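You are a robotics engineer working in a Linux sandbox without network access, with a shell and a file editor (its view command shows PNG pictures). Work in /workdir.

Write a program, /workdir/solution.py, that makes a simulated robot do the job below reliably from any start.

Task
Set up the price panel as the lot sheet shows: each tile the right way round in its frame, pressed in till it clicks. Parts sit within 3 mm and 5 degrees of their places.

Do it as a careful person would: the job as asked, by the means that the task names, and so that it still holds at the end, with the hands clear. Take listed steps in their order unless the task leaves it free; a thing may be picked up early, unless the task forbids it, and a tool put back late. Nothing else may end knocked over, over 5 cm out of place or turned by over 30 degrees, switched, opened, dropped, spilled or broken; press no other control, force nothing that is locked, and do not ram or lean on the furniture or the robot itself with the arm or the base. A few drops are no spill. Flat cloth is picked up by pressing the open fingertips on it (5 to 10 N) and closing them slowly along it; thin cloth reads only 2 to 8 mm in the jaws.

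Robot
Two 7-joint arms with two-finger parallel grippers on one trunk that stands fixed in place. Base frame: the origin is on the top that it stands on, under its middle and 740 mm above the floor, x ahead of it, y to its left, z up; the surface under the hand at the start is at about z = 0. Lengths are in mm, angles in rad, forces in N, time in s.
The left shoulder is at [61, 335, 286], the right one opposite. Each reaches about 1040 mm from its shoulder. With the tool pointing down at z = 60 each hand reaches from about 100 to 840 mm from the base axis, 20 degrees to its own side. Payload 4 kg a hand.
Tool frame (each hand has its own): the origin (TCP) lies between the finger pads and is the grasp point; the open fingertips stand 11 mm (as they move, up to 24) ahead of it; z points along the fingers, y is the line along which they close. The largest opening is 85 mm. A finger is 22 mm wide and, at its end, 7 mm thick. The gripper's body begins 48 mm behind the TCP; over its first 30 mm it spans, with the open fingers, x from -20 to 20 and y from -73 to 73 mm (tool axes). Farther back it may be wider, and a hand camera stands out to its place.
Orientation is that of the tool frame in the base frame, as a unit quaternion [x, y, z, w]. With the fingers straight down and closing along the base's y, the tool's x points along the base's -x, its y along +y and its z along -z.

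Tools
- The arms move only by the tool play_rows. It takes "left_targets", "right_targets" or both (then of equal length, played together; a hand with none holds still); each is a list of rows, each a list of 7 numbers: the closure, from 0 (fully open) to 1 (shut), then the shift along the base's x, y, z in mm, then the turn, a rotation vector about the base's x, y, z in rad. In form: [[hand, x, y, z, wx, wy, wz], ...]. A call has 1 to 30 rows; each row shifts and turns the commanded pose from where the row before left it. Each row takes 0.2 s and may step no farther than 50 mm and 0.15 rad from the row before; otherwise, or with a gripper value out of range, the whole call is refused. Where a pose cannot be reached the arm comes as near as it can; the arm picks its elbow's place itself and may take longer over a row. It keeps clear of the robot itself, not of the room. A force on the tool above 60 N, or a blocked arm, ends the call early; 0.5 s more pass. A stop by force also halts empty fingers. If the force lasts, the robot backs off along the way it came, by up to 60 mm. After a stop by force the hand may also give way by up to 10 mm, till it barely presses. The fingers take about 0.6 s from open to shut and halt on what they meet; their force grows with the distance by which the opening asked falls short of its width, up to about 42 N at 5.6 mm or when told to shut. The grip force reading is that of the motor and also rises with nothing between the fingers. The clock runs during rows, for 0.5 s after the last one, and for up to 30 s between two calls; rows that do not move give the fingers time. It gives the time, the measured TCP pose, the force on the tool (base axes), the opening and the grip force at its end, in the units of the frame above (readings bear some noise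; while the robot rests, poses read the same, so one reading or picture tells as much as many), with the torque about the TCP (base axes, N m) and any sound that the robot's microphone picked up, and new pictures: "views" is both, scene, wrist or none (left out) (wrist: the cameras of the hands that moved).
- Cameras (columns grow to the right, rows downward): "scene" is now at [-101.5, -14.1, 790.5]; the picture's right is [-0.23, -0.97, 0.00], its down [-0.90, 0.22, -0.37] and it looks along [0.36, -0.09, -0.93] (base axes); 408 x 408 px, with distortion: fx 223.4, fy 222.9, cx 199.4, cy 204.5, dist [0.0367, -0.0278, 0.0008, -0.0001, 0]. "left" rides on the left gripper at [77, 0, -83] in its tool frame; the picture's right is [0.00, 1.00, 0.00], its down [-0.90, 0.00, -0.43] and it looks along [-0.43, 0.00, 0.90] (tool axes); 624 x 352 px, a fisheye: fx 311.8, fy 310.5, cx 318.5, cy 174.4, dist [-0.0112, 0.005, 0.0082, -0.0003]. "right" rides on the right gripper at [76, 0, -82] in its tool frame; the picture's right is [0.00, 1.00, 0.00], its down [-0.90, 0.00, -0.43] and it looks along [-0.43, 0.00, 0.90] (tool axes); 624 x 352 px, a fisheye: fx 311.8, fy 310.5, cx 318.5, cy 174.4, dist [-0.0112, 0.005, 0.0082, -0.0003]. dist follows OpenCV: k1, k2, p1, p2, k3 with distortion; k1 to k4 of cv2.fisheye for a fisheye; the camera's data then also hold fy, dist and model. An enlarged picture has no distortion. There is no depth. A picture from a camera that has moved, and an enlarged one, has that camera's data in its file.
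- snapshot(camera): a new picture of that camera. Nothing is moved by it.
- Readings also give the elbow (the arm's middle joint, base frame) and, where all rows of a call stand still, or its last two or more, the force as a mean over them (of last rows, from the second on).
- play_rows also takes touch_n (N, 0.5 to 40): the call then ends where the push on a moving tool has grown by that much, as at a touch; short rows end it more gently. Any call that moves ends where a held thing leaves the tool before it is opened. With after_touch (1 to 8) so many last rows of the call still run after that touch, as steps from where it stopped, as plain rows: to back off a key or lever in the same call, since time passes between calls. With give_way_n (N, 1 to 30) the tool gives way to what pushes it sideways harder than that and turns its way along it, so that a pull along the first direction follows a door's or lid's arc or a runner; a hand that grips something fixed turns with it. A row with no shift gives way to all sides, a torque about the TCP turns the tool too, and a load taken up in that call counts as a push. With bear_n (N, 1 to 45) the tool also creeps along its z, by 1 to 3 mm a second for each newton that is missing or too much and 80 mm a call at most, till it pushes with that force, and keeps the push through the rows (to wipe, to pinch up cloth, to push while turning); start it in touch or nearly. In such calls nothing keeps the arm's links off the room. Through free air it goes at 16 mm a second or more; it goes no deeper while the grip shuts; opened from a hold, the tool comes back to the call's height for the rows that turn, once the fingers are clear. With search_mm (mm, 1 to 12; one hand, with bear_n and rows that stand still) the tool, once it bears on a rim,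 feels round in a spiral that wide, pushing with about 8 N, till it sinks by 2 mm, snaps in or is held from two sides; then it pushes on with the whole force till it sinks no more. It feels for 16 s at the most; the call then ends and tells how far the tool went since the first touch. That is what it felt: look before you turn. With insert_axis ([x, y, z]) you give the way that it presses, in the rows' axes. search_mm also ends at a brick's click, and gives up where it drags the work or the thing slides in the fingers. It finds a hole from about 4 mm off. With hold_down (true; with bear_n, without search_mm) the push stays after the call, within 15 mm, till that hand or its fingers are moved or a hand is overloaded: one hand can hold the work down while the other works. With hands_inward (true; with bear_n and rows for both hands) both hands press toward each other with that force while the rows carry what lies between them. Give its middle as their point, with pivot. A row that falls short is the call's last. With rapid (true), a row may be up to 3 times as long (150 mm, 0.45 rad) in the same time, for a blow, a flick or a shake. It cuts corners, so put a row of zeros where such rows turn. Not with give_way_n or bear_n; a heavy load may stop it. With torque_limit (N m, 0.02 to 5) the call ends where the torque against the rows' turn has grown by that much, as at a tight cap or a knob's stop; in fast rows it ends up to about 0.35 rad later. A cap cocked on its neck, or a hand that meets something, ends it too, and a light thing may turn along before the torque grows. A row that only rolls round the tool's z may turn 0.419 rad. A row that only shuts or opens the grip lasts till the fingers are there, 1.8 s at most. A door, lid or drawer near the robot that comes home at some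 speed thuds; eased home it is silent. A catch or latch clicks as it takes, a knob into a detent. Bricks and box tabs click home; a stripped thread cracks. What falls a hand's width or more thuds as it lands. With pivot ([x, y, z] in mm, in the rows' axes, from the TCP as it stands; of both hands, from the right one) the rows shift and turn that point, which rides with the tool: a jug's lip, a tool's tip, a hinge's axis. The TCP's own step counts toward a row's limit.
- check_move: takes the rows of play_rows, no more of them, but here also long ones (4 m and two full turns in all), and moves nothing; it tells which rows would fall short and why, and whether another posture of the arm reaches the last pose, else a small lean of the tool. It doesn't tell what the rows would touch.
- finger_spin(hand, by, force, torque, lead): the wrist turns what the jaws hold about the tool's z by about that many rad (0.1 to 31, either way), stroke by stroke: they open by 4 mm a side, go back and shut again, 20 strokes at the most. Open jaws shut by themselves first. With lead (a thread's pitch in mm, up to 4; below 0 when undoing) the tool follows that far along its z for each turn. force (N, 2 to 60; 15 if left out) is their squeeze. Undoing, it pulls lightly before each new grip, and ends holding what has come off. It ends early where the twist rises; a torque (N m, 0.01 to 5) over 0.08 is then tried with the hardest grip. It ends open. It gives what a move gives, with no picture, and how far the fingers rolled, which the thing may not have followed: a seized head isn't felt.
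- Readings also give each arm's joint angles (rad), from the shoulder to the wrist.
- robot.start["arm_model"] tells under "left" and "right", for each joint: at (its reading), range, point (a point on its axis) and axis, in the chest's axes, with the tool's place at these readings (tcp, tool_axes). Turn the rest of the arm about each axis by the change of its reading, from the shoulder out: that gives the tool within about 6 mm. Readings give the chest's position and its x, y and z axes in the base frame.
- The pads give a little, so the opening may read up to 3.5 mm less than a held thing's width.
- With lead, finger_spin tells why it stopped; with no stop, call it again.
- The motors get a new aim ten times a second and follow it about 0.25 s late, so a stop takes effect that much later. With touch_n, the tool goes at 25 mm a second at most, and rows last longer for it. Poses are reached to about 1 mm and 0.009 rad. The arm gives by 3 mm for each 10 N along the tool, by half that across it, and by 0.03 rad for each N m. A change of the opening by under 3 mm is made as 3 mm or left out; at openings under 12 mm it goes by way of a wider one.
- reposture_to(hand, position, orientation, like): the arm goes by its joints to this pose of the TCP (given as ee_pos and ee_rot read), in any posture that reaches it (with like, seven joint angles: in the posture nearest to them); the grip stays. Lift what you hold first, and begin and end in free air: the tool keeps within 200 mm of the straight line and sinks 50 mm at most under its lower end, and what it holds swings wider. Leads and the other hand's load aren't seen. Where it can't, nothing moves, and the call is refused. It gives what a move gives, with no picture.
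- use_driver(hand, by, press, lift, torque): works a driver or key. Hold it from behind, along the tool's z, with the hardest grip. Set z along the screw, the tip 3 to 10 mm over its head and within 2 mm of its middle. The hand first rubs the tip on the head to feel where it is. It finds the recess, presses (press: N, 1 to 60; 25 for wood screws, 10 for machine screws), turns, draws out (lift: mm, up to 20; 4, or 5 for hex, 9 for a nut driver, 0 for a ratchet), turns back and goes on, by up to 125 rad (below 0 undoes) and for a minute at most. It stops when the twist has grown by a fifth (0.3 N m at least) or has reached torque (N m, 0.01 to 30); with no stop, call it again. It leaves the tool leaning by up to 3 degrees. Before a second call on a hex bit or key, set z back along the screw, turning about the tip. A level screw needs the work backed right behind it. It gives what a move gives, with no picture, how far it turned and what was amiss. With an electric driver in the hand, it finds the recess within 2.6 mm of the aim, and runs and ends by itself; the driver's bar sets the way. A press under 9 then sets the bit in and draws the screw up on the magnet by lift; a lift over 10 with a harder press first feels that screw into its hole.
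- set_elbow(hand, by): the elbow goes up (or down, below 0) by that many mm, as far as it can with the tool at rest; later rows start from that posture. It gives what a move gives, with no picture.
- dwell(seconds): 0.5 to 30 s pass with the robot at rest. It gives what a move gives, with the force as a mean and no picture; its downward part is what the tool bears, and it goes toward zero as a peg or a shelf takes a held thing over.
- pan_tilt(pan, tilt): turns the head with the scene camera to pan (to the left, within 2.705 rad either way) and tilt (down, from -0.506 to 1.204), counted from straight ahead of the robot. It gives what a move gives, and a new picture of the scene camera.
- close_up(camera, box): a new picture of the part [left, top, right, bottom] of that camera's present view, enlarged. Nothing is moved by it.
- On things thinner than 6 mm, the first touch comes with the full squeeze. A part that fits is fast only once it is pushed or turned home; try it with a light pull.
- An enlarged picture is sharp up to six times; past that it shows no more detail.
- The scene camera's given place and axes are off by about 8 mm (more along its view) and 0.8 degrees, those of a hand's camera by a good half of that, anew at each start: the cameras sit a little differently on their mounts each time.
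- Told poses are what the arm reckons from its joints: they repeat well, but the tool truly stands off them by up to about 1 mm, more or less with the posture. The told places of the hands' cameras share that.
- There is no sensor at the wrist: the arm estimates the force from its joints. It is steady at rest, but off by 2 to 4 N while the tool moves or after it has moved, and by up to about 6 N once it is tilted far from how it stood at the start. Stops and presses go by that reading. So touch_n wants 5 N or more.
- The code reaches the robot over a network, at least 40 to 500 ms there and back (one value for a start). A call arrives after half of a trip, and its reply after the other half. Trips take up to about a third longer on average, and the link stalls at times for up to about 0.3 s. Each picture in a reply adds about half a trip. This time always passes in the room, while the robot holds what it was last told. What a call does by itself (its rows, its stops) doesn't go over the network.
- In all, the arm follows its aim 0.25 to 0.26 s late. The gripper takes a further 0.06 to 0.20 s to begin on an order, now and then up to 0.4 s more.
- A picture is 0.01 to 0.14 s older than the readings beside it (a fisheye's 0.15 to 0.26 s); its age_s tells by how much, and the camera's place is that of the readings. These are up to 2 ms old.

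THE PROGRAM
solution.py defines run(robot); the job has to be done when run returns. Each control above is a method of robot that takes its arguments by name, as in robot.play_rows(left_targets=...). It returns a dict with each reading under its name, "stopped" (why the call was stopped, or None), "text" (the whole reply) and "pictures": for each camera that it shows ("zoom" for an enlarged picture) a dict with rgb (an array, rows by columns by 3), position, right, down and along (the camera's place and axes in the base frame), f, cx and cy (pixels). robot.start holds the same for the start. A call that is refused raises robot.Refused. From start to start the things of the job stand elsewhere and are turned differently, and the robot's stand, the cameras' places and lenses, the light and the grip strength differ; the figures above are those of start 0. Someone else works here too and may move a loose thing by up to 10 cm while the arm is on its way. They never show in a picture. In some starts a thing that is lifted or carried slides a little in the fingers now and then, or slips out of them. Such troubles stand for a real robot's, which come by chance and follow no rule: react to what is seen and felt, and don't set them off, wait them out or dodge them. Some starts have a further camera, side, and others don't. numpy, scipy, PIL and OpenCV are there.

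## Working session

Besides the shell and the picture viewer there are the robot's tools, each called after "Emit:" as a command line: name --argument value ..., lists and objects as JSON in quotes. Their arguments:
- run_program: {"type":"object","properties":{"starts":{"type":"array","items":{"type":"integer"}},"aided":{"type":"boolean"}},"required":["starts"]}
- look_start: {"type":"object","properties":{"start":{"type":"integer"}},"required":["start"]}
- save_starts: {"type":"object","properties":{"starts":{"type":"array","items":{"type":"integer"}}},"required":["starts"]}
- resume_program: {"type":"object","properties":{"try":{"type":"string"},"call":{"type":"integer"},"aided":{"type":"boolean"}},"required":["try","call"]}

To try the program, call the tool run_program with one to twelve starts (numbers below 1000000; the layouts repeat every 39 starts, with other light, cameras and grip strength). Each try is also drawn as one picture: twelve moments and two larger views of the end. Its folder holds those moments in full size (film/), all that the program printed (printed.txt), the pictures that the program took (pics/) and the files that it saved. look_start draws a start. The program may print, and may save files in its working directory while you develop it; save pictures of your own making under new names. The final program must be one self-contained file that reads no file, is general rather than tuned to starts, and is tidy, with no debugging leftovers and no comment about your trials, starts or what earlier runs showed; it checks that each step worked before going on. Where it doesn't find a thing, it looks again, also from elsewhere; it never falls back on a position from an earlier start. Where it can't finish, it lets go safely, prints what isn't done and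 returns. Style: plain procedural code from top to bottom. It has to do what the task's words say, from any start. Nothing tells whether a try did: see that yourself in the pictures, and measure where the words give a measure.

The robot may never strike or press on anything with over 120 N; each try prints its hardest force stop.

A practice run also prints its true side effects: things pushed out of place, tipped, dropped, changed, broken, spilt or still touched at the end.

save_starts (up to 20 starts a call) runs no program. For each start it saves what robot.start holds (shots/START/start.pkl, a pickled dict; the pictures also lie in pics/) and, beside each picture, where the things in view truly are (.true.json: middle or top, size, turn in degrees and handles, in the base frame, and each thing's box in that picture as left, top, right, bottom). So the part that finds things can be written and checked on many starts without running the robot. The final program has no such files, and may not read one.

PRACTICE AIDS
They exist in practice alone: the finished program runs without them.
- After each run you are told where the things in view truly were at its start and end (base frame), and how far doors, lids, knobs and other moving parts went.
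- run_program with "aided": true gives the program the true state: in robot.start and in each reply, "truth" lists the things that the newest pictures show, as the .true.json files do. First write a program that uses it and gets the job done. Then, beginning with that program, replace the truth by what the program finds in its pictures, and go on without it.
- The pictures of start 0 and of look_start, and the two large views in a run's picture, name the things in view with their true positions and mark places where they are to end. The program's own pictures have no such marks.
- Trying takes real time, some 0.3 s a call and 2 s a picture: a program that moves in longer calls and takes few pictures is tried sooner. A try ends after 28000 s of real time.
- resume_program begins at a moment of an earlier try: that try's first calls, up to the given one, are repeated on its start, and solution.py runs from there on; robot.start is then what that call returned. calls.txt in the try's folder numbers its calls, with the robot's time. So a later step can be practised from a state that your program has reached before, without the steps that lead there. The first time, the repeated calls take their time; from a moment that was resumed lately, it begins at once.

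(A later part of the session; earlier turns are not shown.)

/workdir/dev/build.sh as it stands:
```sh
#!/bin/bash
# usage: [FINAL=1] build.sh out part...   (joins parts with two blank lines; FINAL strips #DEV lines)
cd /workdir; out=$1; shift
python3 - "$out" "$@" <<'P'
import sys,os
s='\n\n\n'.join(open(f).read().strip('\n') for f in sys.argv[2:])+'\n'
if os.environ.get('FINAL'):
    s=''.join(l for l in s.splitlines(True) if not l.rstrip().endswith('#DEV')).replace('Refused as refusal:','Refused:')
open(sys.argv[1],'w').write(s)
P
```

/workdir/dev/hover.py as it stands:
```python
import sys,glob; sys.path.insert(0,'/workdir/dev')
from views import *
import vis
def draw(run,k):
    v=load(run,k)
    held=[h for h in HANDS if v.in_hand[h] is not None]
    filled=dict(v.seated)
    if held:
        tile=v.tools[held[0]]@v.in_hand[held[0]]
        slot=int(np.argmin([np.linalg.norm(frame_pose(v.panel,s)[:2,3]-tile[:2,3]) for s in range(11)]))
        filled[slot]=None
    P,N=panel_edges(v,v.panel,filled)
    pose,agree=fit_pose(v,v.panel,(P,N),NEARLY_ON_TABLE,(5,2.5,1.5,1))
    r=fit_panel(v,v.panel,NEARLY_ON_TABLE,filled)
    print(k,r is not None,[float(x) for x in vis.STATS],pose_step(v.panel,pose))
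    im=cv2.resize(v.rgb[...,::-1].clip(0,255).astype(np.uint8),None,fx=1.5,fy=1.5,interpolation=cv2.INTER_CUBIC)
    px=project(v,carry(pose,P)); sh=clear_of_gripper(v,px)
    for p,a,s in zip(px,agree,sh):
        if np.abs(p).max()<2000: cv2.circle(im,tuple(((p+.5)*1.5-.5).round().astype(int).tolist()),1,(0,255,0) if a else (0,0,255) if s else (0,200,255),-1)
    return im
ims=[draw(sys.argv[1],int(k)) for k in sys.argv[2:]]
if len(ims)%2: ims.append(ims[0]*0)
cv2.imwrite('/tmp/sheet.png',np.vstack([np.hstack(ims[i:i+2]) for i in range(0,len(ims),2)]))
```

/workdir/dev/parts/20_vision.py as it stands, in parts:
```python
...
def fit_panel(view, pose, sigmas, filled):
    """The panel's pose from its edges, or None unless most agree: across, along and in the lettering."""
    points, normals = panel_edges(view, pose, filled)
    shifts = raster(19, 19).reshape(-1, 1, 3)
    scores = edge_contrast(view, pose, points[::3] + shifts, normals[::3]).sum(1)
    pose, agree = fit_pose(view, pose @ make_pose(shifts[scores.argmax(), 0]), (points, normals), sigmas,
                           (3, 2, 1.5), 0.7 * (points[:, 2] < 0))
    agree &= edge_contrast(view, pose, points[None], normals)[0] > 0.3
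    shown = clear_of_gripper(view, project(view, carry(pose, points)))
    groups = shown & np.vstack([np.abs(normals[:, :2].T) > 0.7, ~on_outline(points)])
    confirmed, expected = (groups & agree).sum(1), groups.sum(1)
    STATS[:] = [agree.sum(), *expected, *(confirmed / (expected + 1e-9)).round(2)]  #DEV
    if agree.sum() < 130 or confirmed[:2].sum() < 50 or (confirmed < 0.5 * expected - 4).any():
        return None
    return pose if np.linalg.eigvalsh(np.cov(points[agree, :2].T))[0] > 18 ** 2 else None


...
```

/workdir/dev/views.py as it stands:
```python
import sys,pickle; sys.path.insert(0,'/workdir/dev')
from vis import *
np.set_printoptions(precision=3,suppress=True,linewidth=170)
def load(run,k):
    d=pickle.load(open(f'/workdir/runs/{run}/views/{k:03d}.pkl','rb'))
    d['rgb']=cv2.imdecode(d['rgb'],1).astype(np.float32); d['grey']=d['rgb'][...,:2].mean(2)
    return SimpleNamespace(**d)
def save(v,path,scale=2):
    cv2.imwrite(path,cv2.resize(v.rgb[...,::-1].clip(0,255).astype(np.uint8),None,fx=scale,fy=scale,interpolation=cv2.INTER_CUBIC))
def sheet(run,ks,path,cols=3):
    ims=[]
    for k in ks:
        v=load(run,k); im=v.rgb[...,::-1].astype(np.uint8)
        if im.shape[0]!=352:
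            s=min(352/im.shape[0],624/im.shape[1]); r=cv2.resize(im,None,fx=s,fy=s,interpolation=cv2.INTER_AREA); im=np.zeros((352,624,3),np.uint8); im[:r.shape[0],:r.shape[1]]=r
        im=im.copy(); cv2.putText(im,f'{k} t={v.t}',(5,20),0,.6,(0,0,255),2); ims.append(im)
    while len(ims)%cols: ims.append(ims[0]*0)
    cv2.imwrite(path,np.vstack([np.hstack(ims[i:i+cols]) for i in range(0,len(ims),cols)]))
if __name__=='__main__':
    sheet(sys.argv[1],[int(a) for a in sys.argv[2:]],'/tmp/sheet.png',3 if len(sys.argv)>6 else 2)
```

```bash
cd /workdir; cat > dev/odd.sh <<'E'
#!/bin/bash
# odd events of a run number
for d in /workdir/runs/$1_start*; do echo "== $(basename $d) $(tail -2 $d/printed.txt | tr '\n' ' ' | cut -c1-150)"; grep -n -E "refused|panel False|not there|slipped|grip False|gap 0|None True|path \w+ None|no touch|no look|push:|off posture|left the tool|touched False|Traceback|Error|thud|blocked|force above|proud [3-9]|tilt [1-9]|  found" $d/printed.txt | cut -c1-${2:-170}; done
E
chmod +x dev/odd.sh; dev/odd.sh 013
```

```text
== 013_start0 All tiles are pressed into their frames. t 676.2 
127:[v41][v42]  held 500/1 [-0.78  0.39 -1.68] [-0.    0.01  0.02] ERR [-0.4, 0.9, 0.8] 0.4 tilt 1
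133:    refused left [ 1.26  0.32 -0.3   1.73  0.24  1.57 -1.97] [ 1.7   0.77 -0.06  1.49  0.38  0.87 -1.65] it found no way there; nothing moved
134:    refused left [ 1.49  0.55 -0.17  1.61  0.3   1.22 -1.81] [ 1.7   0.77 -0.06  1.49  0.38  0.87 -1.65] it found no way there; nothing moved
135:    refused left [ 1.6   0.66 -0.11  1.55  0.34  1.04 -1.72] [ 1.7   0.77 -0.06  1.49  0.38  0.87 -1.65] it found no way there; nothing moved
139:    path left None True
143:    refused left [ 1.23  0.78 -0.16  1.52 -0.11  1.14  0.04] [ 1.7   0.77 -0.06  1.49  0.38  0.87 -1.65] it found no way there; nothing moved
144:    refused left [ 1.46  0.78 -0.1   1.5   0.13  1.01 -0.8 ] [ 1.7   0.77 -0.06  1.49  0.38  0.87 -1.65] it found no way there; nothing moved
145:    refused left [ 1.6   0.77 -0.06  1.5   0.24  0.93 -1.21] [ 1.7   0.77 -0.06  1.49  0.38  0.87 -1.65] it found no way there; nothing moved
== 013_start10 All tiles are pressed into their frames. t 650.4 
56:  grip True gap 0.0 at [-0.1  0.8 -0.5]
58:[v19]  found [582. -96.  11.] [ 0. -0.  1.] ERR [1.0, -1.0, -0.0] 0.8 tilt 0
128:    refused right [ 0.06 -0.    0.06  0.41  0.01  1.5  -2.59] [ 0.32  0.32  0.52  0.42 -0.62  0.91  0.7 ] it found no way there; nothing moved
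143:[v47]  found [916.7   8.7  11. ] [0. 0. 1.] ERR [-0.3, -0.3, -0.0] -1.1 tilt 0
149:[v48]  found [851.8   9.1  11. ] [ 0. -0.  1.] ERR [-1.2, 0.1, -0.0] -0.6 tilt 0
== 013_start19 All tiles are pressed into their frames. t 624.5 
123:[v40]  found [842.5 -11.1  11. ] [ 0. -0.  1.] ERR [-0.5, 0.9, 0.0] 0.2 tilt 0
== 013_start2 All tiles are pressed into their frames. t 639.7 
108:  grip True gap 0.0 at [-0.2 -0.2 -0.2]
110:[v35]  found [ 179.8 -161.3   11. ] [-0.  0.  1.] ERR [0.8, -0.3, 0.0] 0.8 tilt 0
== 013_start25 All tiles are pressed into their frames. t 687.2 
22:    off posture right [0.22 0.   0.01 2.11 0.32 0.76 1.13] [ 0.62 -0.01  0.41  2.12  0.33  0.76  1.13]
== 013_start26 All tiles are pressed into their frames. t 630.8 
58:     218.0 stopped in row 2 (left hand): the held thing left the tool; the commanded pose is now the measured one []
59:9 has slipped out of the fingers
61:[v22]  found [ 255.8 -346.9   11. ] [-0.  0.  1.] ERR [0.8, 1.1, -0.0] -0.8 tilt 0
74:     273.1 stopped in row 2 (left hand): the held thing left the tool; the commanded pose is now the measured one []
75:FAO 27 has slipped out of the fingers
77:[v27]  found [403.  354.7  11. ] [0. 0. 1.] ERR [0.0, 0.7, -0.0] 0.3 tilt 0
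== 013_start32 All tiles are pressed into their frames. t 705.2 
118:[v44][v45]  held 500/1 [ 0.31 -1.06 -4.07] [-0.    0.12  0.01] ERR [0.3, -0.8, 0.6] 0.5 tilt 7
== 013_start4 All tiles are pressed into their frames. t 587.4 
103:[v33][v34]  held 466/1 [-1.14  0.81  1.43] [ 0.01 -0.    0.  ] ERR [-0.2, -0.5, 1.6] 0.1 tilt 1
132:  panel False False [0.69, 0.77, 0.37]
```

View /workdir/runs/013_start4/film.png

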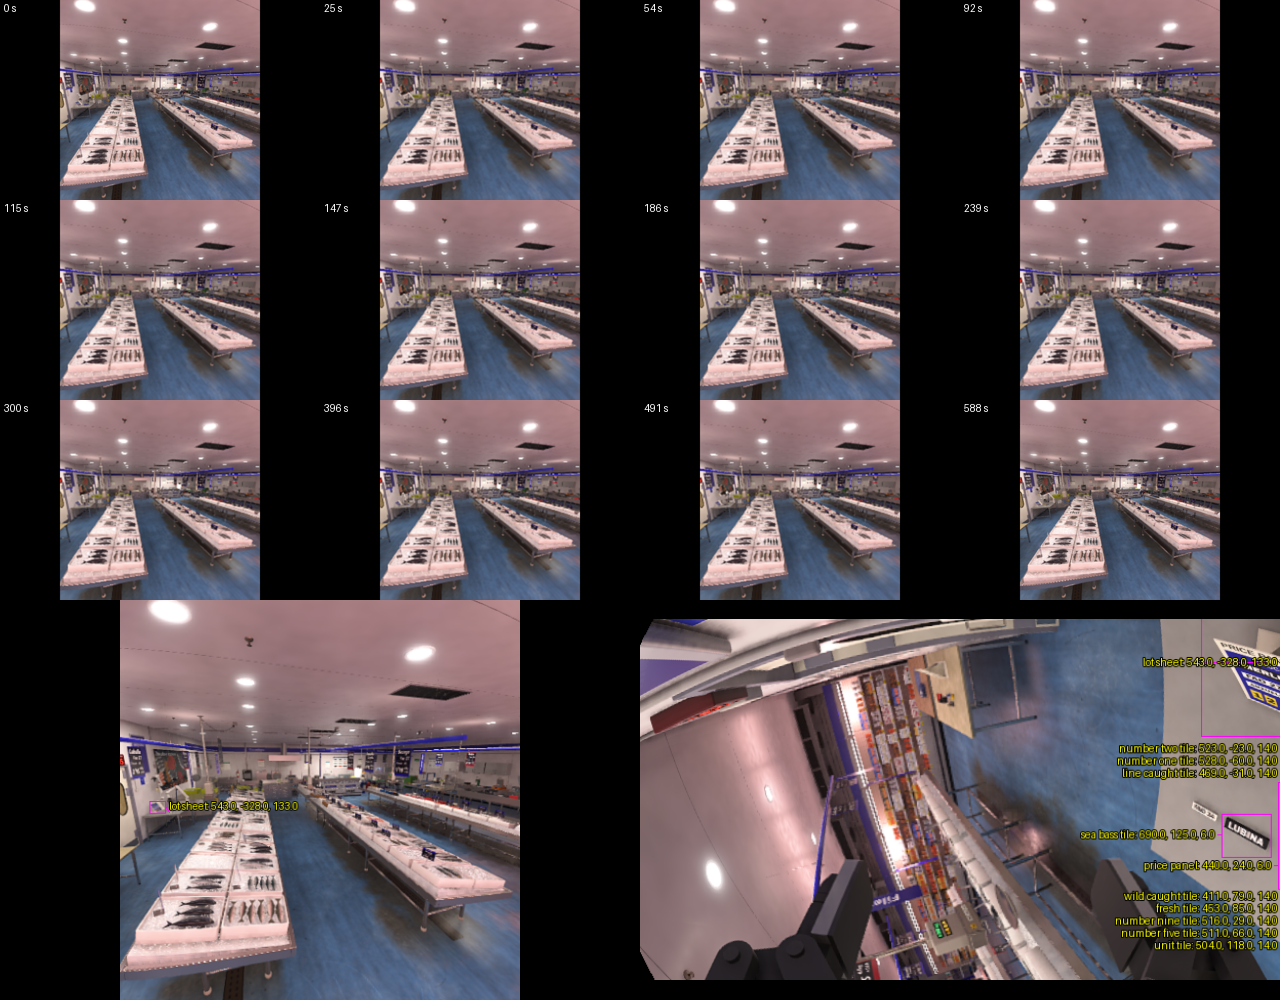

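```bash
cd /workdir && cat > dev/ends.py <<'E'
import sys,glob,json,cv2,numpy as np,re
ims=[]
for d in sorted(sum((glob.glob(f'/workdir/runs/{r}_start*') for r in sys.argv[1:]),[]),key=lambda d:(d.split('/')[-1][:3],int(d.split('start')[-1]))):
    p=sorted([f for f in glob.glob(d+'/pics/*.png') if re.search('left|right',f.split('/')[-1])],key=lambda f:int(f.split('/')[-1].split('_')[0]))[-1]
    im=cv2.imread(p)[:,112:512].copy(); cv2.putText(im,d.split('/')[-1],(5,18),0,.6,(0,0,255),2); ims.append(im)
while len(ims)%4: ims.append(ims[0]*0)
cv2.imwrite('/tmp/ends.png',np.vstack([np.hstack(ims[i:i+4]) for i in range(0,len(ims),4)]))
E
python dev/ends.py 013; python dev/hover.py 013_start4 42 46
```

```text
42 False [640.0, 161.0, 81.0, 82.0, 0.69, 0.77, 0.37] (array([-0.325,  1.931,  1.052]), array([0.003, 0.005, 0.001]))
46 True [852.0, 228.0, 199.0, 235.0, 0.83, 0.77, 0.83] (array([0.818, 1.674, 1.517]), array([ 0.002,  0.002, -0.011]))
```

View /tmp/ends.png

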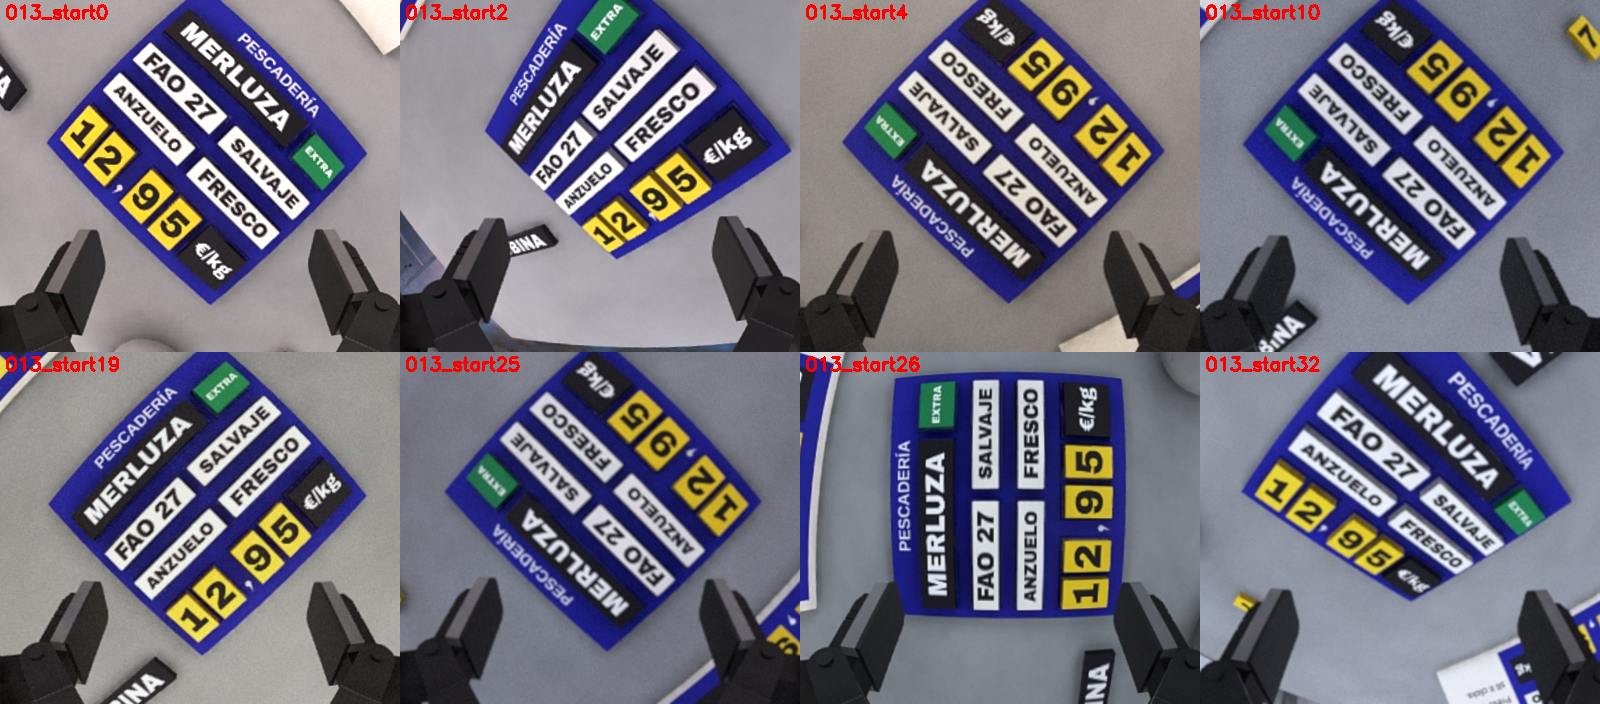

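View /tmp/sheet.png

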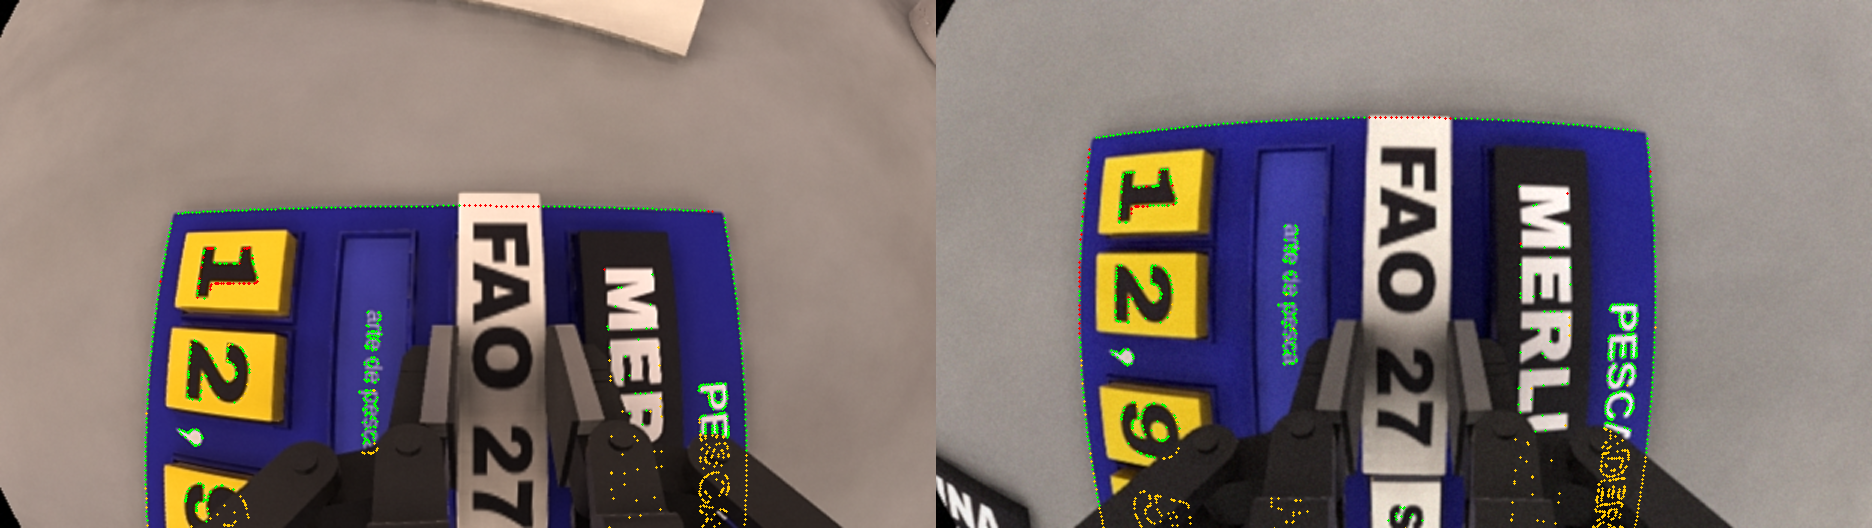

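```bash
cd /workdir && sed -i 's/0.7 \* (points\[:, 2\] < 0))/0.7 * (points[:, 2] != 0))/' dev/parts/20_vision.py && cat >> dev/parts/80_dev.py <<'E'
import builtins  #DEV
def print(*a, **k):  #DEV
    with open("log.txt", "a") as f: builtins.print(*a, **k, file=f)  #DEV
    if a and str(a[0]).startswith(("All tiles", "Not done")): builtins.print(*a)  #DEV
E
sed -i 's/printed.txt/log.txt/g' dev/odd.sh; dev/build.sh dev/vis.py dev/parts/[0-9]*; sed -i '/^import builtins/,+3d' dev/vis.py; python dev/hover.py 013_start4 42 46; dev/build.sh solution.py dev/parts/[0-9]*
```

```text
42 True [714.0, 161.0, 81.0, 82.0, 0.9, 0.99, 1.0] (array([-0.325,  1.931,  1.052]), array([0.003, 0.005, 0.001]))
46 True [912.0, 228.0, 199.0, 235.0, 0.93, 0.86, 1.0] (array([0.818, 1.674, 1.517]), array([ 0.002,  0.002, -0.011]))
```

Emit:
run_program --starts '[1,3,5,6,7,9,11,14,18,20,22,28]' --aided true

```text
start 1: the program ran to its end; ended at 681 s after 350 calls; force stops 0; side effects: none; picture: runs/014_start1/film.png
truly, at the start (base frame, mm): price panel middle [423.0, 37.0, 6.0], turned 179.0 degrees; hake tile middle [677.0, 63.0, 6.0], turned -177.0 degrees; grade tile middle [93.0, -118.0, 6.0], turned 136.0 degrees; northern zone tile middle [981.0, -41.0, 6.0], turned -1.0 degrees; wild caught tile middle [716.0, -61.0, 6.0], turned -2.0 degrees; line caught tile middle [830.0, 4.0, 6.0], turned 174.0 degrees; fresh tile middle [650.0, 1.0, 6.0], turned 169.0 degrees; number one tile middle [156.0, 45.0, 6.0], turned -93.0 degrees; number two tile middle [74.0, 116.0, 6.0], turned 35.0 degrees; number nine tile middle [235.0, 5.0, 6.0], turned 145.0 degrees; number five tile middle [230.0, 89.0, 6.0], turned 60.0 degrees; unit tile middle [211.0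, -76.0, 6.0], turned 32.0 degrees; lot sheet middle [538.0, -321.0, 133.0], turned 166.0 degrees; sea bass tile middle [690.0, 125.0, 6.0], turned -180.0 degrees; number seven tile middle [160.0, 120.0, 6.0], turned -178.0 degrees
truly, at the end (base frame, mm): price panel middle [424.0, 37.0, 6.0], turned 179.0 degrees; hake tile middle [451.0, -31.0, 14.0], turned 179.0 degrees; grade tile middle [335.0, -29.0, 14.0], turned 179.0 degrees; northern zone tile middle [482.0, 15.0, 14.0], turned 179.0 degrees; wild caught tile middle [365.0, 18.0, 14.0], turned 179.0 degrees; line caught tile middle [483.0, 57.0, 14.0], turned 179.0 degrees; fresh tile middle [366.0, 60.0, 14.0], turned 178.0 degrees; number one tile middle [522.0, 111.0, 14.0], turned 179.0 degrees; number two tile middle [484.0, 112.0, 14.0], turned 179.0 degrees; number nine tile middle [432.0, 113.0, 14.0], turned 178.0 degrees; number five tile middle [394.0, 114.0, 14.0], turned 179.0 degrees; unit tile middle [342.0, 115.0, 14.0], turned 179.0 degrees; sea bass tile middle [690.0, 125.0, 6.0], turned -180.0 degrees; lot sheet middle [538.0, -321.0, 133.0], turned 166.0 degrees; number seven tile middle [160.0, 120.0, 6.0], turned -178.0 degrees; number three tile middle [80.0, 35.0, 6.0], turned 179.0 degrees
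All tiles are pressed into their frames.

start 3: the program ran to its end; ended at 683 s after 392 calls; force stops 0; side effects: none; picture: runs/014_start3/film.png
truly, at the start (base frame, mm): price panel middle [286.0, -99.0, 6.0], turned -94.0 degrees; hake tile middle [309.0, 152.0, 6.0], turned -89.0 degrees; grade tile middle [449.0, -387.0, 6.0], turned 45.0 degrees; northern zone tile middle [288.0, 304.0, 6.0], turned -66.0 degrees; wild caught tile middle [449.0, 218.0, 6.0], turned 78.0 degrees; line caught tile middle [466.0, 380.0, 6.0], turned 34.0 degrees; fresh tile middle [393.0, 139.0, 6.0], turned -88.0 degrees; number one tile middle [383.0, -389.0, 6.0], turned 171.0 degrees; number two tile middle [346.0, -611.0, 6.0], turned -69.0 degrees; number nine tile middle [284.0, -283.0, 6.0], turned -117.0 degrees; number five tile middle [145.0, -278.0, 6.0], turned -139.0 degrees; unit tile middle [407.0, -297.0, 6.0], turned 17.0 degrees; lot sheet middle [665.0, -10.0, 133.0], turned -79.0 degrees; central zone tile middle [225.0, 310.0, 6.0], turned -93.0 degrees; sea bass tile middle [225.0, 140.0, 6.0], turned -90.0 degrees; number seven tile middle [230.0, -390.0, 6.0], turned -88.0 degrees
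truly, at the end (base frame, mm): price panel middle [286.0, -99.0, 6.0], turned -94.0 degrees; hake tile middle [356.0, -75.0, 14.0], turned -94.0 degrees; grade tile middle [348.0, -191.0, 14.0], turned -94.0 degrees; northern zone tile middle [311.0, -42.0, 14.0], turned -94.0 degrees; wild caught tile middle [303.0, -159.0, 14.0], turned -94.0 degrees; line caught tile middle [269.0, -40.0, 14.0], turned -94.0 degrees; fresh tile middle [261.0, -156.0, 14.0], turned -94.0 degrees; number one tile middle [216.0, 1.0, 14.0], turned -94.0 degrees; number two tile middle [214.0, -37.0, 14.0], turned -94.0 degrees; number nine tile middle [211.0, -89.0, 14.0], turned -94.0 degrees; number five tile middle [208.0, -126.0, 14.0], turned -94.0 degrees; unit tile middle [205.0, -178.0, 14.0], turned -94.0 degrees; number seven tile middle [230.0, -390.0, 6.0], turned -88.0 degrees; sea bass tile middle [225.0, 140.0, 6.0], turned -90.0 degrees; lot sheet middle [665.0, -10.0, 133.0], turned -79.0 degrees
All tiles are pressed into their frames.

start 5: the program ran to its end; ended at 636 s after 334 calls; force stops 0; side effects: none; picture: runs/014_start5/film.png
truly, at the start (base frame, mm): price panel middle [454.0, 75.0, 6.0], turned -174.0 degrees; hake tile middle [688.0, 30.0, 6.0], turned -159.0 degrees; grade tile middle [159.0, -32.0, 6.0], turned -3.0 degrees; northern zone tile middle [864.0, 60.0, 6.0], turned -178.0 degrees; wild caught tile middle [522.0, -137.0, 6.0], turned -179.0 degrees; line caught tile middle [840.0, -25.0, 6.0], turned -37.0 degrees; fresh tile middle [698.0, -99.0, 6.0], turned -161.0 degrees; number one tile middle [245.0, -51.0, 6.0], turned -8.0 degrees; number two tile middle [9.0, 133.0, 6.0], turned 69.0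 degrees; number nine tile middle [273.0, 14.0, 6.0], turned 88.0 degrees; number five tile middle [351.0, 276.0, 6.0], turned -176.0 degrees; unit tile middle [285.0, -134.0, 6.0], turned 107.0 degrees; lot sheet middle [435.0, -340.0, 133.0], turned -177.0 degrees; number seven tile middle [160.0, 120.0, 6.0], turned -178.0 degrees; sea bass tile middle [690.0, 125.0, 6.0], turned -180.0 degrees
truly, at the end (base frame, mm): price panel middle [456.0, 73.0, 6.0], turned -174.0 degrees; hake tile middle [491.0, 8.0, 14.0], turned -174.0 degrees; grade tile middle [375.0, -4.0, 14.0], turned -174.0 degrees; northern zone tile middle [516.0, 58.0, 14.0], turned -174.0 degrees; wild caught tile middle [399.0, 46.0, 14.0], turned -174.0 degrees; line caught tile middle [512.0, 100.0, 14.0], turned -174.0 degrees; fresh tile middle [395.0, 88.0, 14.0], turned -174.0 degrees; number one tile middle [543.0, 158.0, 14.0], turned -174.0 degrees; number two tile middle [506.0, 154.0, 14.0], turned -174.0 degrees; number nine tile middle [454.0, 149.0, 14.0], turned -174.0 degrees; number five tile middle [416.0, 145.0, 14.0], turned -174.0 degrees; unit tile middle [364.0, 140.0, 14.0], turned -175.0 degrees; number seven tile middle [160.0, 120.0, 6.0], turned -178.0 degrees; sea bass tile middle [690.0, 125.0, 6.0], turned -180.0 degrees; lot sheet middle [435.0, -340.0, 133.0], turned -177.0 degrees
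All tiles are pressed into their frames.

start 6: the program ran to its end; ended at 732 s after 360 calls; force stops 0; side effects: none; picture: runs/014_start6/film.png
truly, at the start (base frame, mm): price panel middle [275.0, -147.0, 6.0], turned -84.0 degrees; hake tile middle [256.0, 135.0, 6.0], turned -95.0 degrees; grade tile middle [392.0, -493.0, 6.0], turned -123.0 degrees; northern zone tile middle [270.0, 329.0, 6.0], turned 134.0 degrees; wild caught tile middle [521.0, 104.0, 6.0], turned 49.0 degrees; line caught tile middle [370.0, 88.0, 6.0], turned -85.0 degrees; fresh tile middle [311.0, 61.0, 6.0], turned -92.0 degrees; number one tile middle [314.0, -413.0, 6.0], turned -108.0 degrees; number two tile middle [190.0, -583.0, 6.0], turned 18.0 degrees; number nine tile middle [227.0, -376.0, 6.0], turned -27.0 degrees; number five tile middle [44.0, -246.0, 6.0], turned -104.0 degrees; unit tile middle [324.0, -338.0, 6.0], turned -152.0 degrees; lot sheet middle [597.0, -226.0, 133.0], turned -85.0 degrees; number three tile middle [265.0, -520.0, 6.0], turned -91.0 degrees; number seven tile middle [180.0, -440.0, 6.0], turned -88.0 degrees
truly, at the end (base frame, mm): price panel middle [276.0, -146.0, 6.0], turned -84.0 degrees; hake tile middle [341.0, -110.0, 14.0], turned -84.0 degrees; grade tile middle [352.0, -227.0, 14.0], turned -84.0 degrees; northern zone tile middle [291.0, -86.0, 14.0], turned -84.0 degrees; wild caught tile middle [302.0, -202.0, 14.0], turned -84.0 degrees; line caught tile middle [249.0, -90.0, 14.0], turned -85.0 degrees; fresh tile middle [260.0, -206.0, 14.0], turned -84.0 degrees; number one tile middle [191.0, -58.0, 14.0], turned -85.0 degrees; number two tile middle [194.0, -95.0, 14.0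], turned -85.0 degrees; number nine tile middle [199.0, -147.0, 14.0], turned -85.0 degrees; number five tile middle [203.0, -185.0, 14.0], turned -85.0 degrees; unit tile middle [208.0, -237.0, 14.0], turned -84.0 degrees; sea bass tile middle [175.0, 90.0, 6.0], turned -90.0 degrees; number seven tile middle [180.0, -440.0, 6.0], turned -88.0 degrees; lot sheet middle [597.0, -226.0, 133.0], turned -85.0 degrees; number three tile middle [265.0, -520.0, 6.0], turned -91.0 degrees
All tiles are pressed into their frames.

start 7: the program ran to its end; ended at 580 s after 348 calls; force stops 0; side effects: none; picture: runs/014_start7/film.png
truly, at the start (base frame, mm): price panel middle [255.0, -151.0, 6.0], turned 173.0 degrees; hake tile middle [301.0, 97.0, 6.0], turned -81.0 degrees; grade tile middle [425.0, -470.0, 6.0], turned -35.0 degrees; northern zone tile middle [305.0, 274.0, 6.0], turned -96.0 degrees; wild caught tile middle [447.0, 114.0, 6.0], turned -45.0 degrees; line caught tile middle [401.0, 320.0, 6.0], turned -112.0 degrees; fresh tile middle [372.0, 100.0, 6.0], turned -92.0 degrees; number one tile middle [340.0, -448.0, 6.0], turned 35.0 degrees; number two tile middle [226.0, -529.0, 6.0], turned -16.0 degrees; number nine tile middle [416.0, -350.0, 6.0], turned -65.0 degrees; number five tile middle [176.0, -327.0, 6.0], turned -155.0 degrees; unit tile middle [510.0, -335.0, 6.0], turned 16.0 degrees; sea bass tile middle [225.0, 90.0, 6.0], turned -90.0 degrees; lot sheet middle [661.0, -158.0, 133.0], turned -90.0 degrees; central zone tile middle [225.0, 260.0, 6.0], turned -93.0 degrees; number three tile middle [315.0, -520.0, 6.0], turned -91.0 degrees
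truly, at the end (base frame, mm): price panel middle [256.0, -151.0, 6.0], turned 173.0 degrees; hake tile middle [277.0, -222.0, 14.0], turned 173.0 degrees; grade tile middle [161.0, -208.0, 14.0], turned 173.0 degrees; northern zone tile middle [312.0, -178.0, 14.0], turned 173.0 degrees; wild caught tile middle [195.0, -165.0, 14.0], turned 173.0 degrees; line caught tile middle [317.0, -137.0, 14.0], turned 173.0 degrees; fresh tile middle [200.0, -123.0, 14.0], turned 173.0 degrees; number one tile middle [360.0, -86.0, 14.0], turned 174.0 degrees; number two tile middle [322.0, -82.0, 14.0], turned 173.0 degrees; number nine tile middle [271.0, -76.0, 14.0], turned 173.0 degrees; number five tile middle [233.0, -71.0, 14.0], turned 174.0 degrees; unit tile middle [181.0, -65.0, 14.0], turned 173.0 degrees; sea bass tile middle [225.0, 90.0, 6.0], turned -90.0 degrees; number seven tile middle [230.0, -440.0, 6.0], turned -88.0 degrees; lot sheet middle [661.0, -158.0, 133.0], turned -90.0 degrees; number three tile middle [315.0, -520.0, 6.0], turned -91.0 degrees
All tiles are pressed into their frames.

start 9: the program ran to its end; ended at 689 s after 371 calls; force stops 0; side effects: none; picture: runs/014_start9/film.png
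truly, at the start (base frame, mm): price panel middle [226.0, -52.0, 6.0], turned -11.0 degrees; hake tile middle [252.0, 222.0, 6.0], turned -90.0 degrees; grade tile middle [391.0, -335.0, 6.0], turned 32.0 degrees; northern zone tile middle [223.0, 434.0, 6.0], turned -97.0 degrees; wild caught tile middle [401.0, 176.0, 6.0], turned -68.0 degrees; line caught tile middle [445.0, 428.0, 6.0], turned 23.0 degrees; fresh tile middle [312.0, 219.0, 6.0], turned -108.0 degrees; number one tile middle [136.0, -243.0, 6.0], turned -60.0 degrees; number two tile middle [299.0, -356.0, 6.0], turned -60.0 degrees; number nine tile middle [298.0, -289.0, 6.0], turned 113.0 degrees; number five tile middle [-18.0, -218.0, 6.0], turned -41.0 degrees; unit tile middle [376.0, -254.0, 6.0], turned -117.0 degrees; lot sheet middle [577.0, -96.0, 133.0], turned -86.0 degrees; central zone tile middle [175.0, 360.0, 6.0], turned -93.0 degrees
truly, at the end (base frame, mm): price panel middle [225.0, -52.0, 6.0], turned -12.0 degrees; hake tile middle [211.0, 21.0, 14.0], turned -12.0 degrees; grade tile middle [325.0, -3.0, 14.0], turned -12.0 degrees; northern zone tile middle [172.0, -20.0, 14.0], turned -12.0 degrees; wild caught tile middle [287.0, -43.0, 14.0], turned -12.0 degrees; line caught tile middle [164.0, -61.0, 14.0], turned -12.0 degrees; fresh tile middle [279.0, -84.0, 14.0], turned -11.0 degrees; number one tile middle [116.0, -107.0, 14.0], turned -12.0 degrees; number two tile middle [153.0, -115.0, 14.0], turned -12.0 degrees; number nine tile middle [204.0, -125.0, 14.0], turned -11.0 degrees; number five tile middle [242.0, -133.0, 14.0], turned -12.0 degrees; unit tile middle [292.0, -143.0, 14.0], turned -11.0 degrees; sea bass tile middle [175.0, 190.0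, 6.0], turned -90.0 degrees; number seven tile middle [180.0, -340.0, 6.0], turned -88.0 degrees; lot sheet middle [577.0, -96.0, 133.0], turned -86.0 degrees; number three tile middle [265.0, -420.0, 6.0], turned -91.0 degrees
All tiles are pressed into their frames.

start 11: the program ran to its end; ended at 523 s after 334 calls; force stops 0; side effects: none; picture: runs/014_start11/film.png
truly, at the start (base frame, mm): price panel middle [318.0, -62.0, 6.0], turned 2.0 degrees; hake tile middle [110.0, 85.0, 6.0], turned 93.0 degrees; grade tile middle [385.0, -324.0, 6.0], turned -148.0 degrees; northern zone tile middle [293.0, 273.0, 6.0], turned -90.0 degrees; wild caught tile middle [443.0, 159.0, 6.0], turned 72.0 degrees; line caught tile middle [240.0, 273.0, 6.0], turned 76.0 degrees; fresh tile middle [291.0, 156.0, 6.0], turned -179.0 degrees; number one tile middle [321.0, -274.0, 6.0], turned 4.0 degrees; number two tile middle [349.0, -528.0, 6.0], turned 127.0 degrees; number nine tile middle [251.0, -250.0, 6.0], turned -102.0 degrees; number five tile middle [137.0, -140.0, 6.0], turned -6.0 degrees; unit tile middle [438.0, -243.0, 6.0], turned 41.0 degrees; lot sheet middle [642.0, -59.0, 133.0], turned -92.0 degrees; number three tile middle [265.0, -420.0, 6.0], turned -91.0 degrees; number seven tile middle [180.0, -340.0, 6.0], turned -88.0 degrees; sea bass tile middle [175.0, 190.0, 6.0], turned -90.0 degrees
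truly, at the end (base frame, mm): price panel middle [319.0, -63.0, 6.0], turned 2.0 degrees; hake tile middle [287.0, 4.0, 14.0], turned 2.0 degrees; grade tile middle [404.0, 9.0, 14.0], turned 2.0 degrees; northern zone tile middle [259.0, -44.0, 14.0], turned 2.0 degrees; wild caught tile middle [376.0, -39.0, 14.0], turned 2.0 degrees; line caught tile middle [261.0, -86.0, 14.0], turned 2.0 degrees; fresh tile middle [378.0, -81.0, 14.0], turned 2.0 degrees; number one tile middle [225.0, -142.0, 14.0], turned 2.0 degrees; number two tile middle [263.0, -141.0, 14.0], turned 2.0 degrees; number nine tile middle [315.0, -139.0, 14.0], turned 2.0 degrees; number five tile middle [353.0, -137.0, 14.0], turned 2.0 degrees; unit tile middle [405.0, -136.0, 14.0], turned 2.0 degrees; lot sheet middle [642.0, -59.0, 133.0], turned -92.0 degrees; number seven tile middle [180.0, -340.0, 6.0], turned -88.0 degrees; sea bass tile middle [175.0, 190.0, 6.0], turned -90.0 degrees; number three tile middle [265.0, -420.0, 6.0], turned -91.0 degrees
All tiles are pressed into their frames.

start 14: the program ran to its end; ended at 759 s after 370 calls; force stops 0; side effects: none; picture: runs/014_start14/film.png
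truly, at the start (base frame, mm): price panel middle [246.0, -100.0, 6.0], turned -94.0 degrees; hake tile middle [291.0, 147.0, 6.0], turned -85.0 degrees; grade tile middle [576.0, -405.0, 6.0], turned 59.0 degrees; northern zone tile middle [288.0, 344.0, 6.0], turned -74.0 degrees; wild caught tile middle [415.0, 219.0, 6.0], turned -80.0 degrees; line caught tile middle [377.0, 403.0, 6.0], turned -136.0 degrees; fresh tile middle [358.0, 159.0, 6.0], turned -80.0 degrees; number one tile middle [339.0, -367.0, 6.0], turned -47.0 degrees; number two tile middle [143.0, -426.0, 6.0], turned 23.0 degrees; number nine tile middle [307.0, -307.0, 6.0], turned 98.0 degrees; number five tile middle [173.0, -275.0, 6.0], turned -101.0 degrees; unit tile middle [428.0, -212.0, 6.0], turned 118.0 degrees; lot sheet middle [651.0, -116.0, 133.0], turned -70.0 degrees; central zone tile middle [225.0, 310.0, 6.0], turned -93.0 degrees; sea bass tile middle [225.0, 140.0, 6.0], turned -90.0 degrees; number three tile middle [315.0, -470.0, 6.0], turned -91.0 degrees
truly, at the end (base frame, mm): price panel middle [246.0, -100.0, 6.0], turned -94.0 degrees; hake tile middle [316.0, -75.0, 14.0], turned -94.0 degrees; grade tile middle [308.0, -192.0, 14.0], turned -94.0 degrees; northern zone tile middle [271.0, -43.0, 14.0], turned -94.0 degrees; wild caught tile middle [263.0, -160.0, 14.0], turned -94.0 degrees; line caught tile middle [229.0, -40.0, 14.0], turned -94.0 degrees; fresh tile middle [221.0, -157.0, 14.0], turned -94.0 degrees; number one tile middle [177.0, 1.0, 14.0], turned -94.0 degrees; number two tile middle [174.0, -37.0, 14.0], turned -94.0 degrees; number nine tile middle [171.0, -89.0, 14.0], turned -94.0 degrees; number five tile middle [168.0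, -127.0, 14.0], turned -94.0 degrees; unit tile middle [165.0, -179.0, 14.0], turned -94.0 degrees; number seven tile middle [230.0, -390.0, 6.0], turned -88.0 degrees; sea bass tile middle [225.0, 140.0, 6.0], turned -90.0 degrees; lot sheet middle [651.0, -116.0, 133.0], turned -70.0 degrees; number three tile middle [315.0, -470.0, 6.0], turned -91.0 degrees
All tiles are pressed into their frames.

start 18: the program ran to its end; ended at 601 s after 356 calls; force stops 0; side effects: none; picture: runs/014_start18/film.png
truly, at the start (base frame, mm): price panel middle [441.0, 82.0, 6.0], turned 3.0 degrees; hake tile middle [684.0, 53.0, 6.0], turned -167.0 degrees; grade tile middle [136.0, -101.0, 6.0], turned 84.0 degrees; northern zone tile middle [899.0, 10.0, 6.0], turned -167.0 degrees; wild caught tile middle [739.0, -116.0, 6.0], turned 172.0 degrees; line caught tile middle [926.0, -136.0, 6.0], turned -19.0 degrees; fresh tile middle [550.0, -104.0, 6.0], turned -149.0 degrees; number one tile middle [165.0, -27.0, 6.0], turned 148.0 degrees; number two tile middle [107.0, 240.0, 6.0], turned 59.0 degrees; number nine tile middle [262.0, -32.0, 6.0], turned -171.0 degrees; number five tile middle [222.0, 51.0, 6.0], turned -27.0 degrees; unit tile middle [257.0, -104.0, 6.0], turned -75.0 degrees; lot sheet middle [567.0, -283.0, 133.0], turned 176.0 degrees; number seven tile middle [160.0, 120.0, 6.0], turned -178.0 degrees; sea bass tile middle [690.0, 125.0, 6.0], turned -180.0 degrees
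truly, at the end (base frame, mm): price panel middle [439.0, 81.0, 6.0], turned 3.0 degrees; hake tile middle [407.0, 148.0, 14.0], turned 2.0 degrees; grade tile middle [524.0, 153.0, 14.0], turned 2.0 degrees; northern zone tile middle [380.0, 100.0, 14.0], turned 2.0 degrees; wild caught tile middle [497.0, 105.0, 14.0], turned 2.0 degrees; line caught tile middle [382.0, 58.0, 14.0], turned 3.0 degrees; fresh tile middle [499.0, 63.0, 14.0], turned 3.0 degrees; number one tile middle [347.0, 1.0, 14.0], turned 2.0 degrees; number two tile middle [385.0, 3.0, 14.0], turned 2.0 degrees; number nine tile middle [437.0, 5.0, 14.0], turned 3.0 degrees; number five tile middle [475.0, 7.0, 14.0], turned 3.0 degrees; unit tile middle [527.0, 9.0, 14.0], turned 2.0 degrees; number seven tile middle [160.0, 120.0, 6.0], turned -178.0 degrees; sea bass tile middle [690.0, 125.0, 6.0], turned -180.0 degrees; lot sheet middle [567.0, -283.0, 133.0], turned 176.0 degrees
All tiles are pressed into their frames.

start 20: the program ran to its end; ended at 566 s after 338 calls; force stops 0; side effects: none; picture: runs/014_start20/film.png
truly, at the start (base frame, mm): price panel middle [422.0, 64.0, 6.0], turned 179.0 degrees; hake tile middle [731.0, 58.0, 6.0], turned 170.0 degrees; grade tile middle [190.0, -217.0, 6.0], turned 138.0 degrees; northern zone tile middle [951.0, 66.0, 6.0], turned -177.0 degrees; wild caught tile middle [621.0, -125.0, 6.0], turned 37.0 degrees; line caught tile middle [865.0, -39.0, 6.0], turned 175.0 degrees; fresh tile middle [713.0, -29.0, 6.0], turned 157.0 degrees; number one tile middle [165.0, -12.0, 6.0], turned 33.0 degrees; number two tile middle [82.0, 124.0, 6.0], turned 16.0 degrees; number nine tile middle [248.0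, -92.0, 6.0], turned -142.0 degrees; number five tile middle [239.0, 214.0, 6.0], turned -168.0 degrees; unit tile middle [325.0, -113.0, 6.0], turned 11.0 degrees; lot sheet middle [476.0, -320.0, 133.0], turned 173.0 degrees; sea bass tile middle [690.0, 125.0, 6.0], turned -180.0 degrees; number seven tile middle [160.0, 120.0, 6.0], turned -178.0 degrees
truly, at the end (base frame, mm): price panel middle [422.0, 64.0, 6.0], turned 179.0 degrees; hake tile middle [450.0, -5.0, 14.0], turned 179.0 degrees; grade tile middle [333.0, -2.0, 14.0], turned 179.0 degrees; northern zone tile middle [480.0, 41.0, 14.0], turned 178.0 degrees; wild caught tile middle [363.0, 44.0, 14.0], turned 179.0 degrees; line caught tile middle [481.0, 83.0, 14.0], turned 178.0 degrees; fresh tile middle [364.0, 86.0, 14.0], turned 179.0 degrees; number one tile middle [520.0, 137.0, 14.0], turned 178.0 degrees; number two tile middle [482.0, 138.0, 14.0], turned 178.0 degrees; number nine tile middle [430.0, 140.0, 14.0], turned 179.0 degrees; number five tile middle [392.0, 141.0, 14.0], turned 179.0 degrees; unit tile middle [340.0, 142.0, 14.0], turned 178.0 degrees; number seven tile middle [160.0, 120.0, 6.0], turned -178.0 degrees; sea bass tile middle [690.0, 125.0, 6.0], turned -180.0 degrees; lot sheet middle [476.0, -320.0, 133.0], turned 173.0 degrees
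All tiles are pressed into their frames.

start 22: the program ran to its end; ended at 839 s after 419 calls; force stops 0; side effects: none; picture: runs/014_start22/film.png
truly, at the start (base frame, mm): price panel middle [260.0, -107.0, 6.0], turned -11.0 degrees; hake tile middle [292.0, 151.0, 6.0], turned -84.0 degrees; grade tile middle [385.0, -407.0, 6.0], turned 74.0 degrees; northern zone tile middle [314.0, 350.0, 6.0], turned -96.0 degrees; wild caught tile middle [474.0, 119.0, 6.0], turned 124.0 degrees; line caught tile middle [524.0, 350.0, 6.0], turned -120.0 degrees; fresh tile middle [402.0, 140.0, 6.0], turned -85.0 degrees; number one tile middle [306.0, -414.0, 6.0], turned -84.0 degrees; number two tile middle [34.0, -503.0, 6.0], turned -57.0 degrees; number nine tile middle [363.0, -314.0, 6.0], turned -101.0 degrees; number five tile middle [150.0, -339.0, 6.0], turned 71.0 degrees; unit tile middle [477.0, -349.0, 6.0], turned 42.0 degrees; lot sheet middle [642.0, 25.0, 133.0], turned -90.0 degrees; sea bass tile middle [225.0, 140.0, 6.0], turned -90.0 degrees; number three tile middle [315.0, -470.0, 6.0], turned -91.0 degrees; number seven tile middle [230.0, -390.0, 6.0], turned -88.0 degrees
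truly, at the end (base frame, mm): price panel middle [260.0, -107.0, 6.0], turned -11.0 degrees; hake tile middle [245.0, -34.0, 14.0], turned -11.0 degrees; grade tile middle [359.0, -57.0, 14.0], turned -11.0 degrees; northern zone tile middle [207.0, -75.0, 14.0], turned -11.0 degrees; wild caught tile middle [321.0, -97.0, 14.0], turned -11.0 degrees; line caught tile middle [199.0, -116.0, 14.0], turned -11.0 degrees; fresh tile middle [313.0, -138.0, 14.0], turned -11.0 degrees; number one tile middle [151.0, -163.0, 14.0], turned -10.0 degrees; number two tile middle [188.0, -170.0, 14.0], turned -11.0 degrees; number nine tile middle [239.0, -180.0, 14.0], turned -11.0 degrees; number five tile middle [277.0, -187.0, 14.0], turned -11.0 degrees; unit tile middle [328.0, -197.0, 14.0], turned -11.0 degrees; sea bass tile middle [225.0, 140.0, 6.0], turned -90.0 degrees; number seven tile middle [230.0, -390.0, 6.0], turned -88.0 degrees; number three tile middle [315.0, -470.0, 6.0], turned -91.0 degrees
All tiles are pressed into their frames.

start 28: the program ran to its end; ended at 722 s after 383 calls; force stops 0; side effects: none; picture: runs/014_start28/film.png
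truly, at the start (base frame, mm): price panel middle [249.0, -215.0, 6.0], turned -87.0 degrees; hake tile middle [254.0, 65.0, 6.0], turned -97.0 degrees; grade tile middle [413.0, -527.0, 6.0], turned -113.0 degrees; northern zone tile middle [209.0, 331.0, 6.0], turned 12.0 degrees; wild caught tile middle [444.0, 42.0, 6.0], turned -82.0 degrees; line caught tile middle [363.0, 161.0, 6.0], turned 92.0 degrees; fresh tile middle [351.0, 36.0, 6.0], turned -93.0 degrees; number one tile middle [339.0, -532.0, 6.0], turned -103.0 degrees; number two tile middle [107.0, -498.0, 6.0], turned 41.0 degrees; number nine tile middle [315.0, -396.0, 6.0], turned 178.0 degrees; number five tile middle [233.0, -427.0, 6.0], turned -55.0 degrees; unit tile middle [426.0, -269.0, 6.0], turned 68.0 degrees; lot sheet middle [635.0, -303.0, 133.0], turned -100.0 degrees; number three tile middle [265.0, -570.0, 6.0], turned -91.0 degrees
truly, at the end (base frame, mm): price panel middle [249.0, -215.0, 6.0], turned -87.0 degrees; hake tile middle [315.0, -183.0, 14.0], turned -87.0 degrees; grade tile middle [321.0, -300.0, 14.0], turned -87.0 degrees; northern zone tile middle [267.0, -156.0, 14.0], turned -87.0 degrees; wild caught tile middle [273.0, -273.0, 14.0], turned -87.0 degrees; line caught tile middle [225.0, -158.0, 14.0], turned -87.0 degrees; fresh tile middle [231.0, -275.0, 14.0], turned -87.0 degrees; number one tile middle [168.0, -123.0, 14.0], turned -87.0 degrees; number two tile middle [170.0, -161.0, 14.0], turned -87.0 degrees; number nine tile middle [173.0, -213.0, 14.0], turned -87.0 degrees; number five tile middle [175.0, -251.0, 14.0], turned -87.0 degrees; unit tile middle [177.0, -303.0, 14.0], turned -87.0 degrees; sea bass tile middle [175.0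, 40.0, 6.0], turned -90.0 degrees; number seven tile middle [180.0, -490.0, 6.0], turned -88.0 degrees; number three tile middle [265.0, -570.0, 6.0], turned -91.0 degrees; central zone tile middle [175.0, 210.0, 6.0], turned -93.0 degrees
All tiles are pressed into their frames.
```

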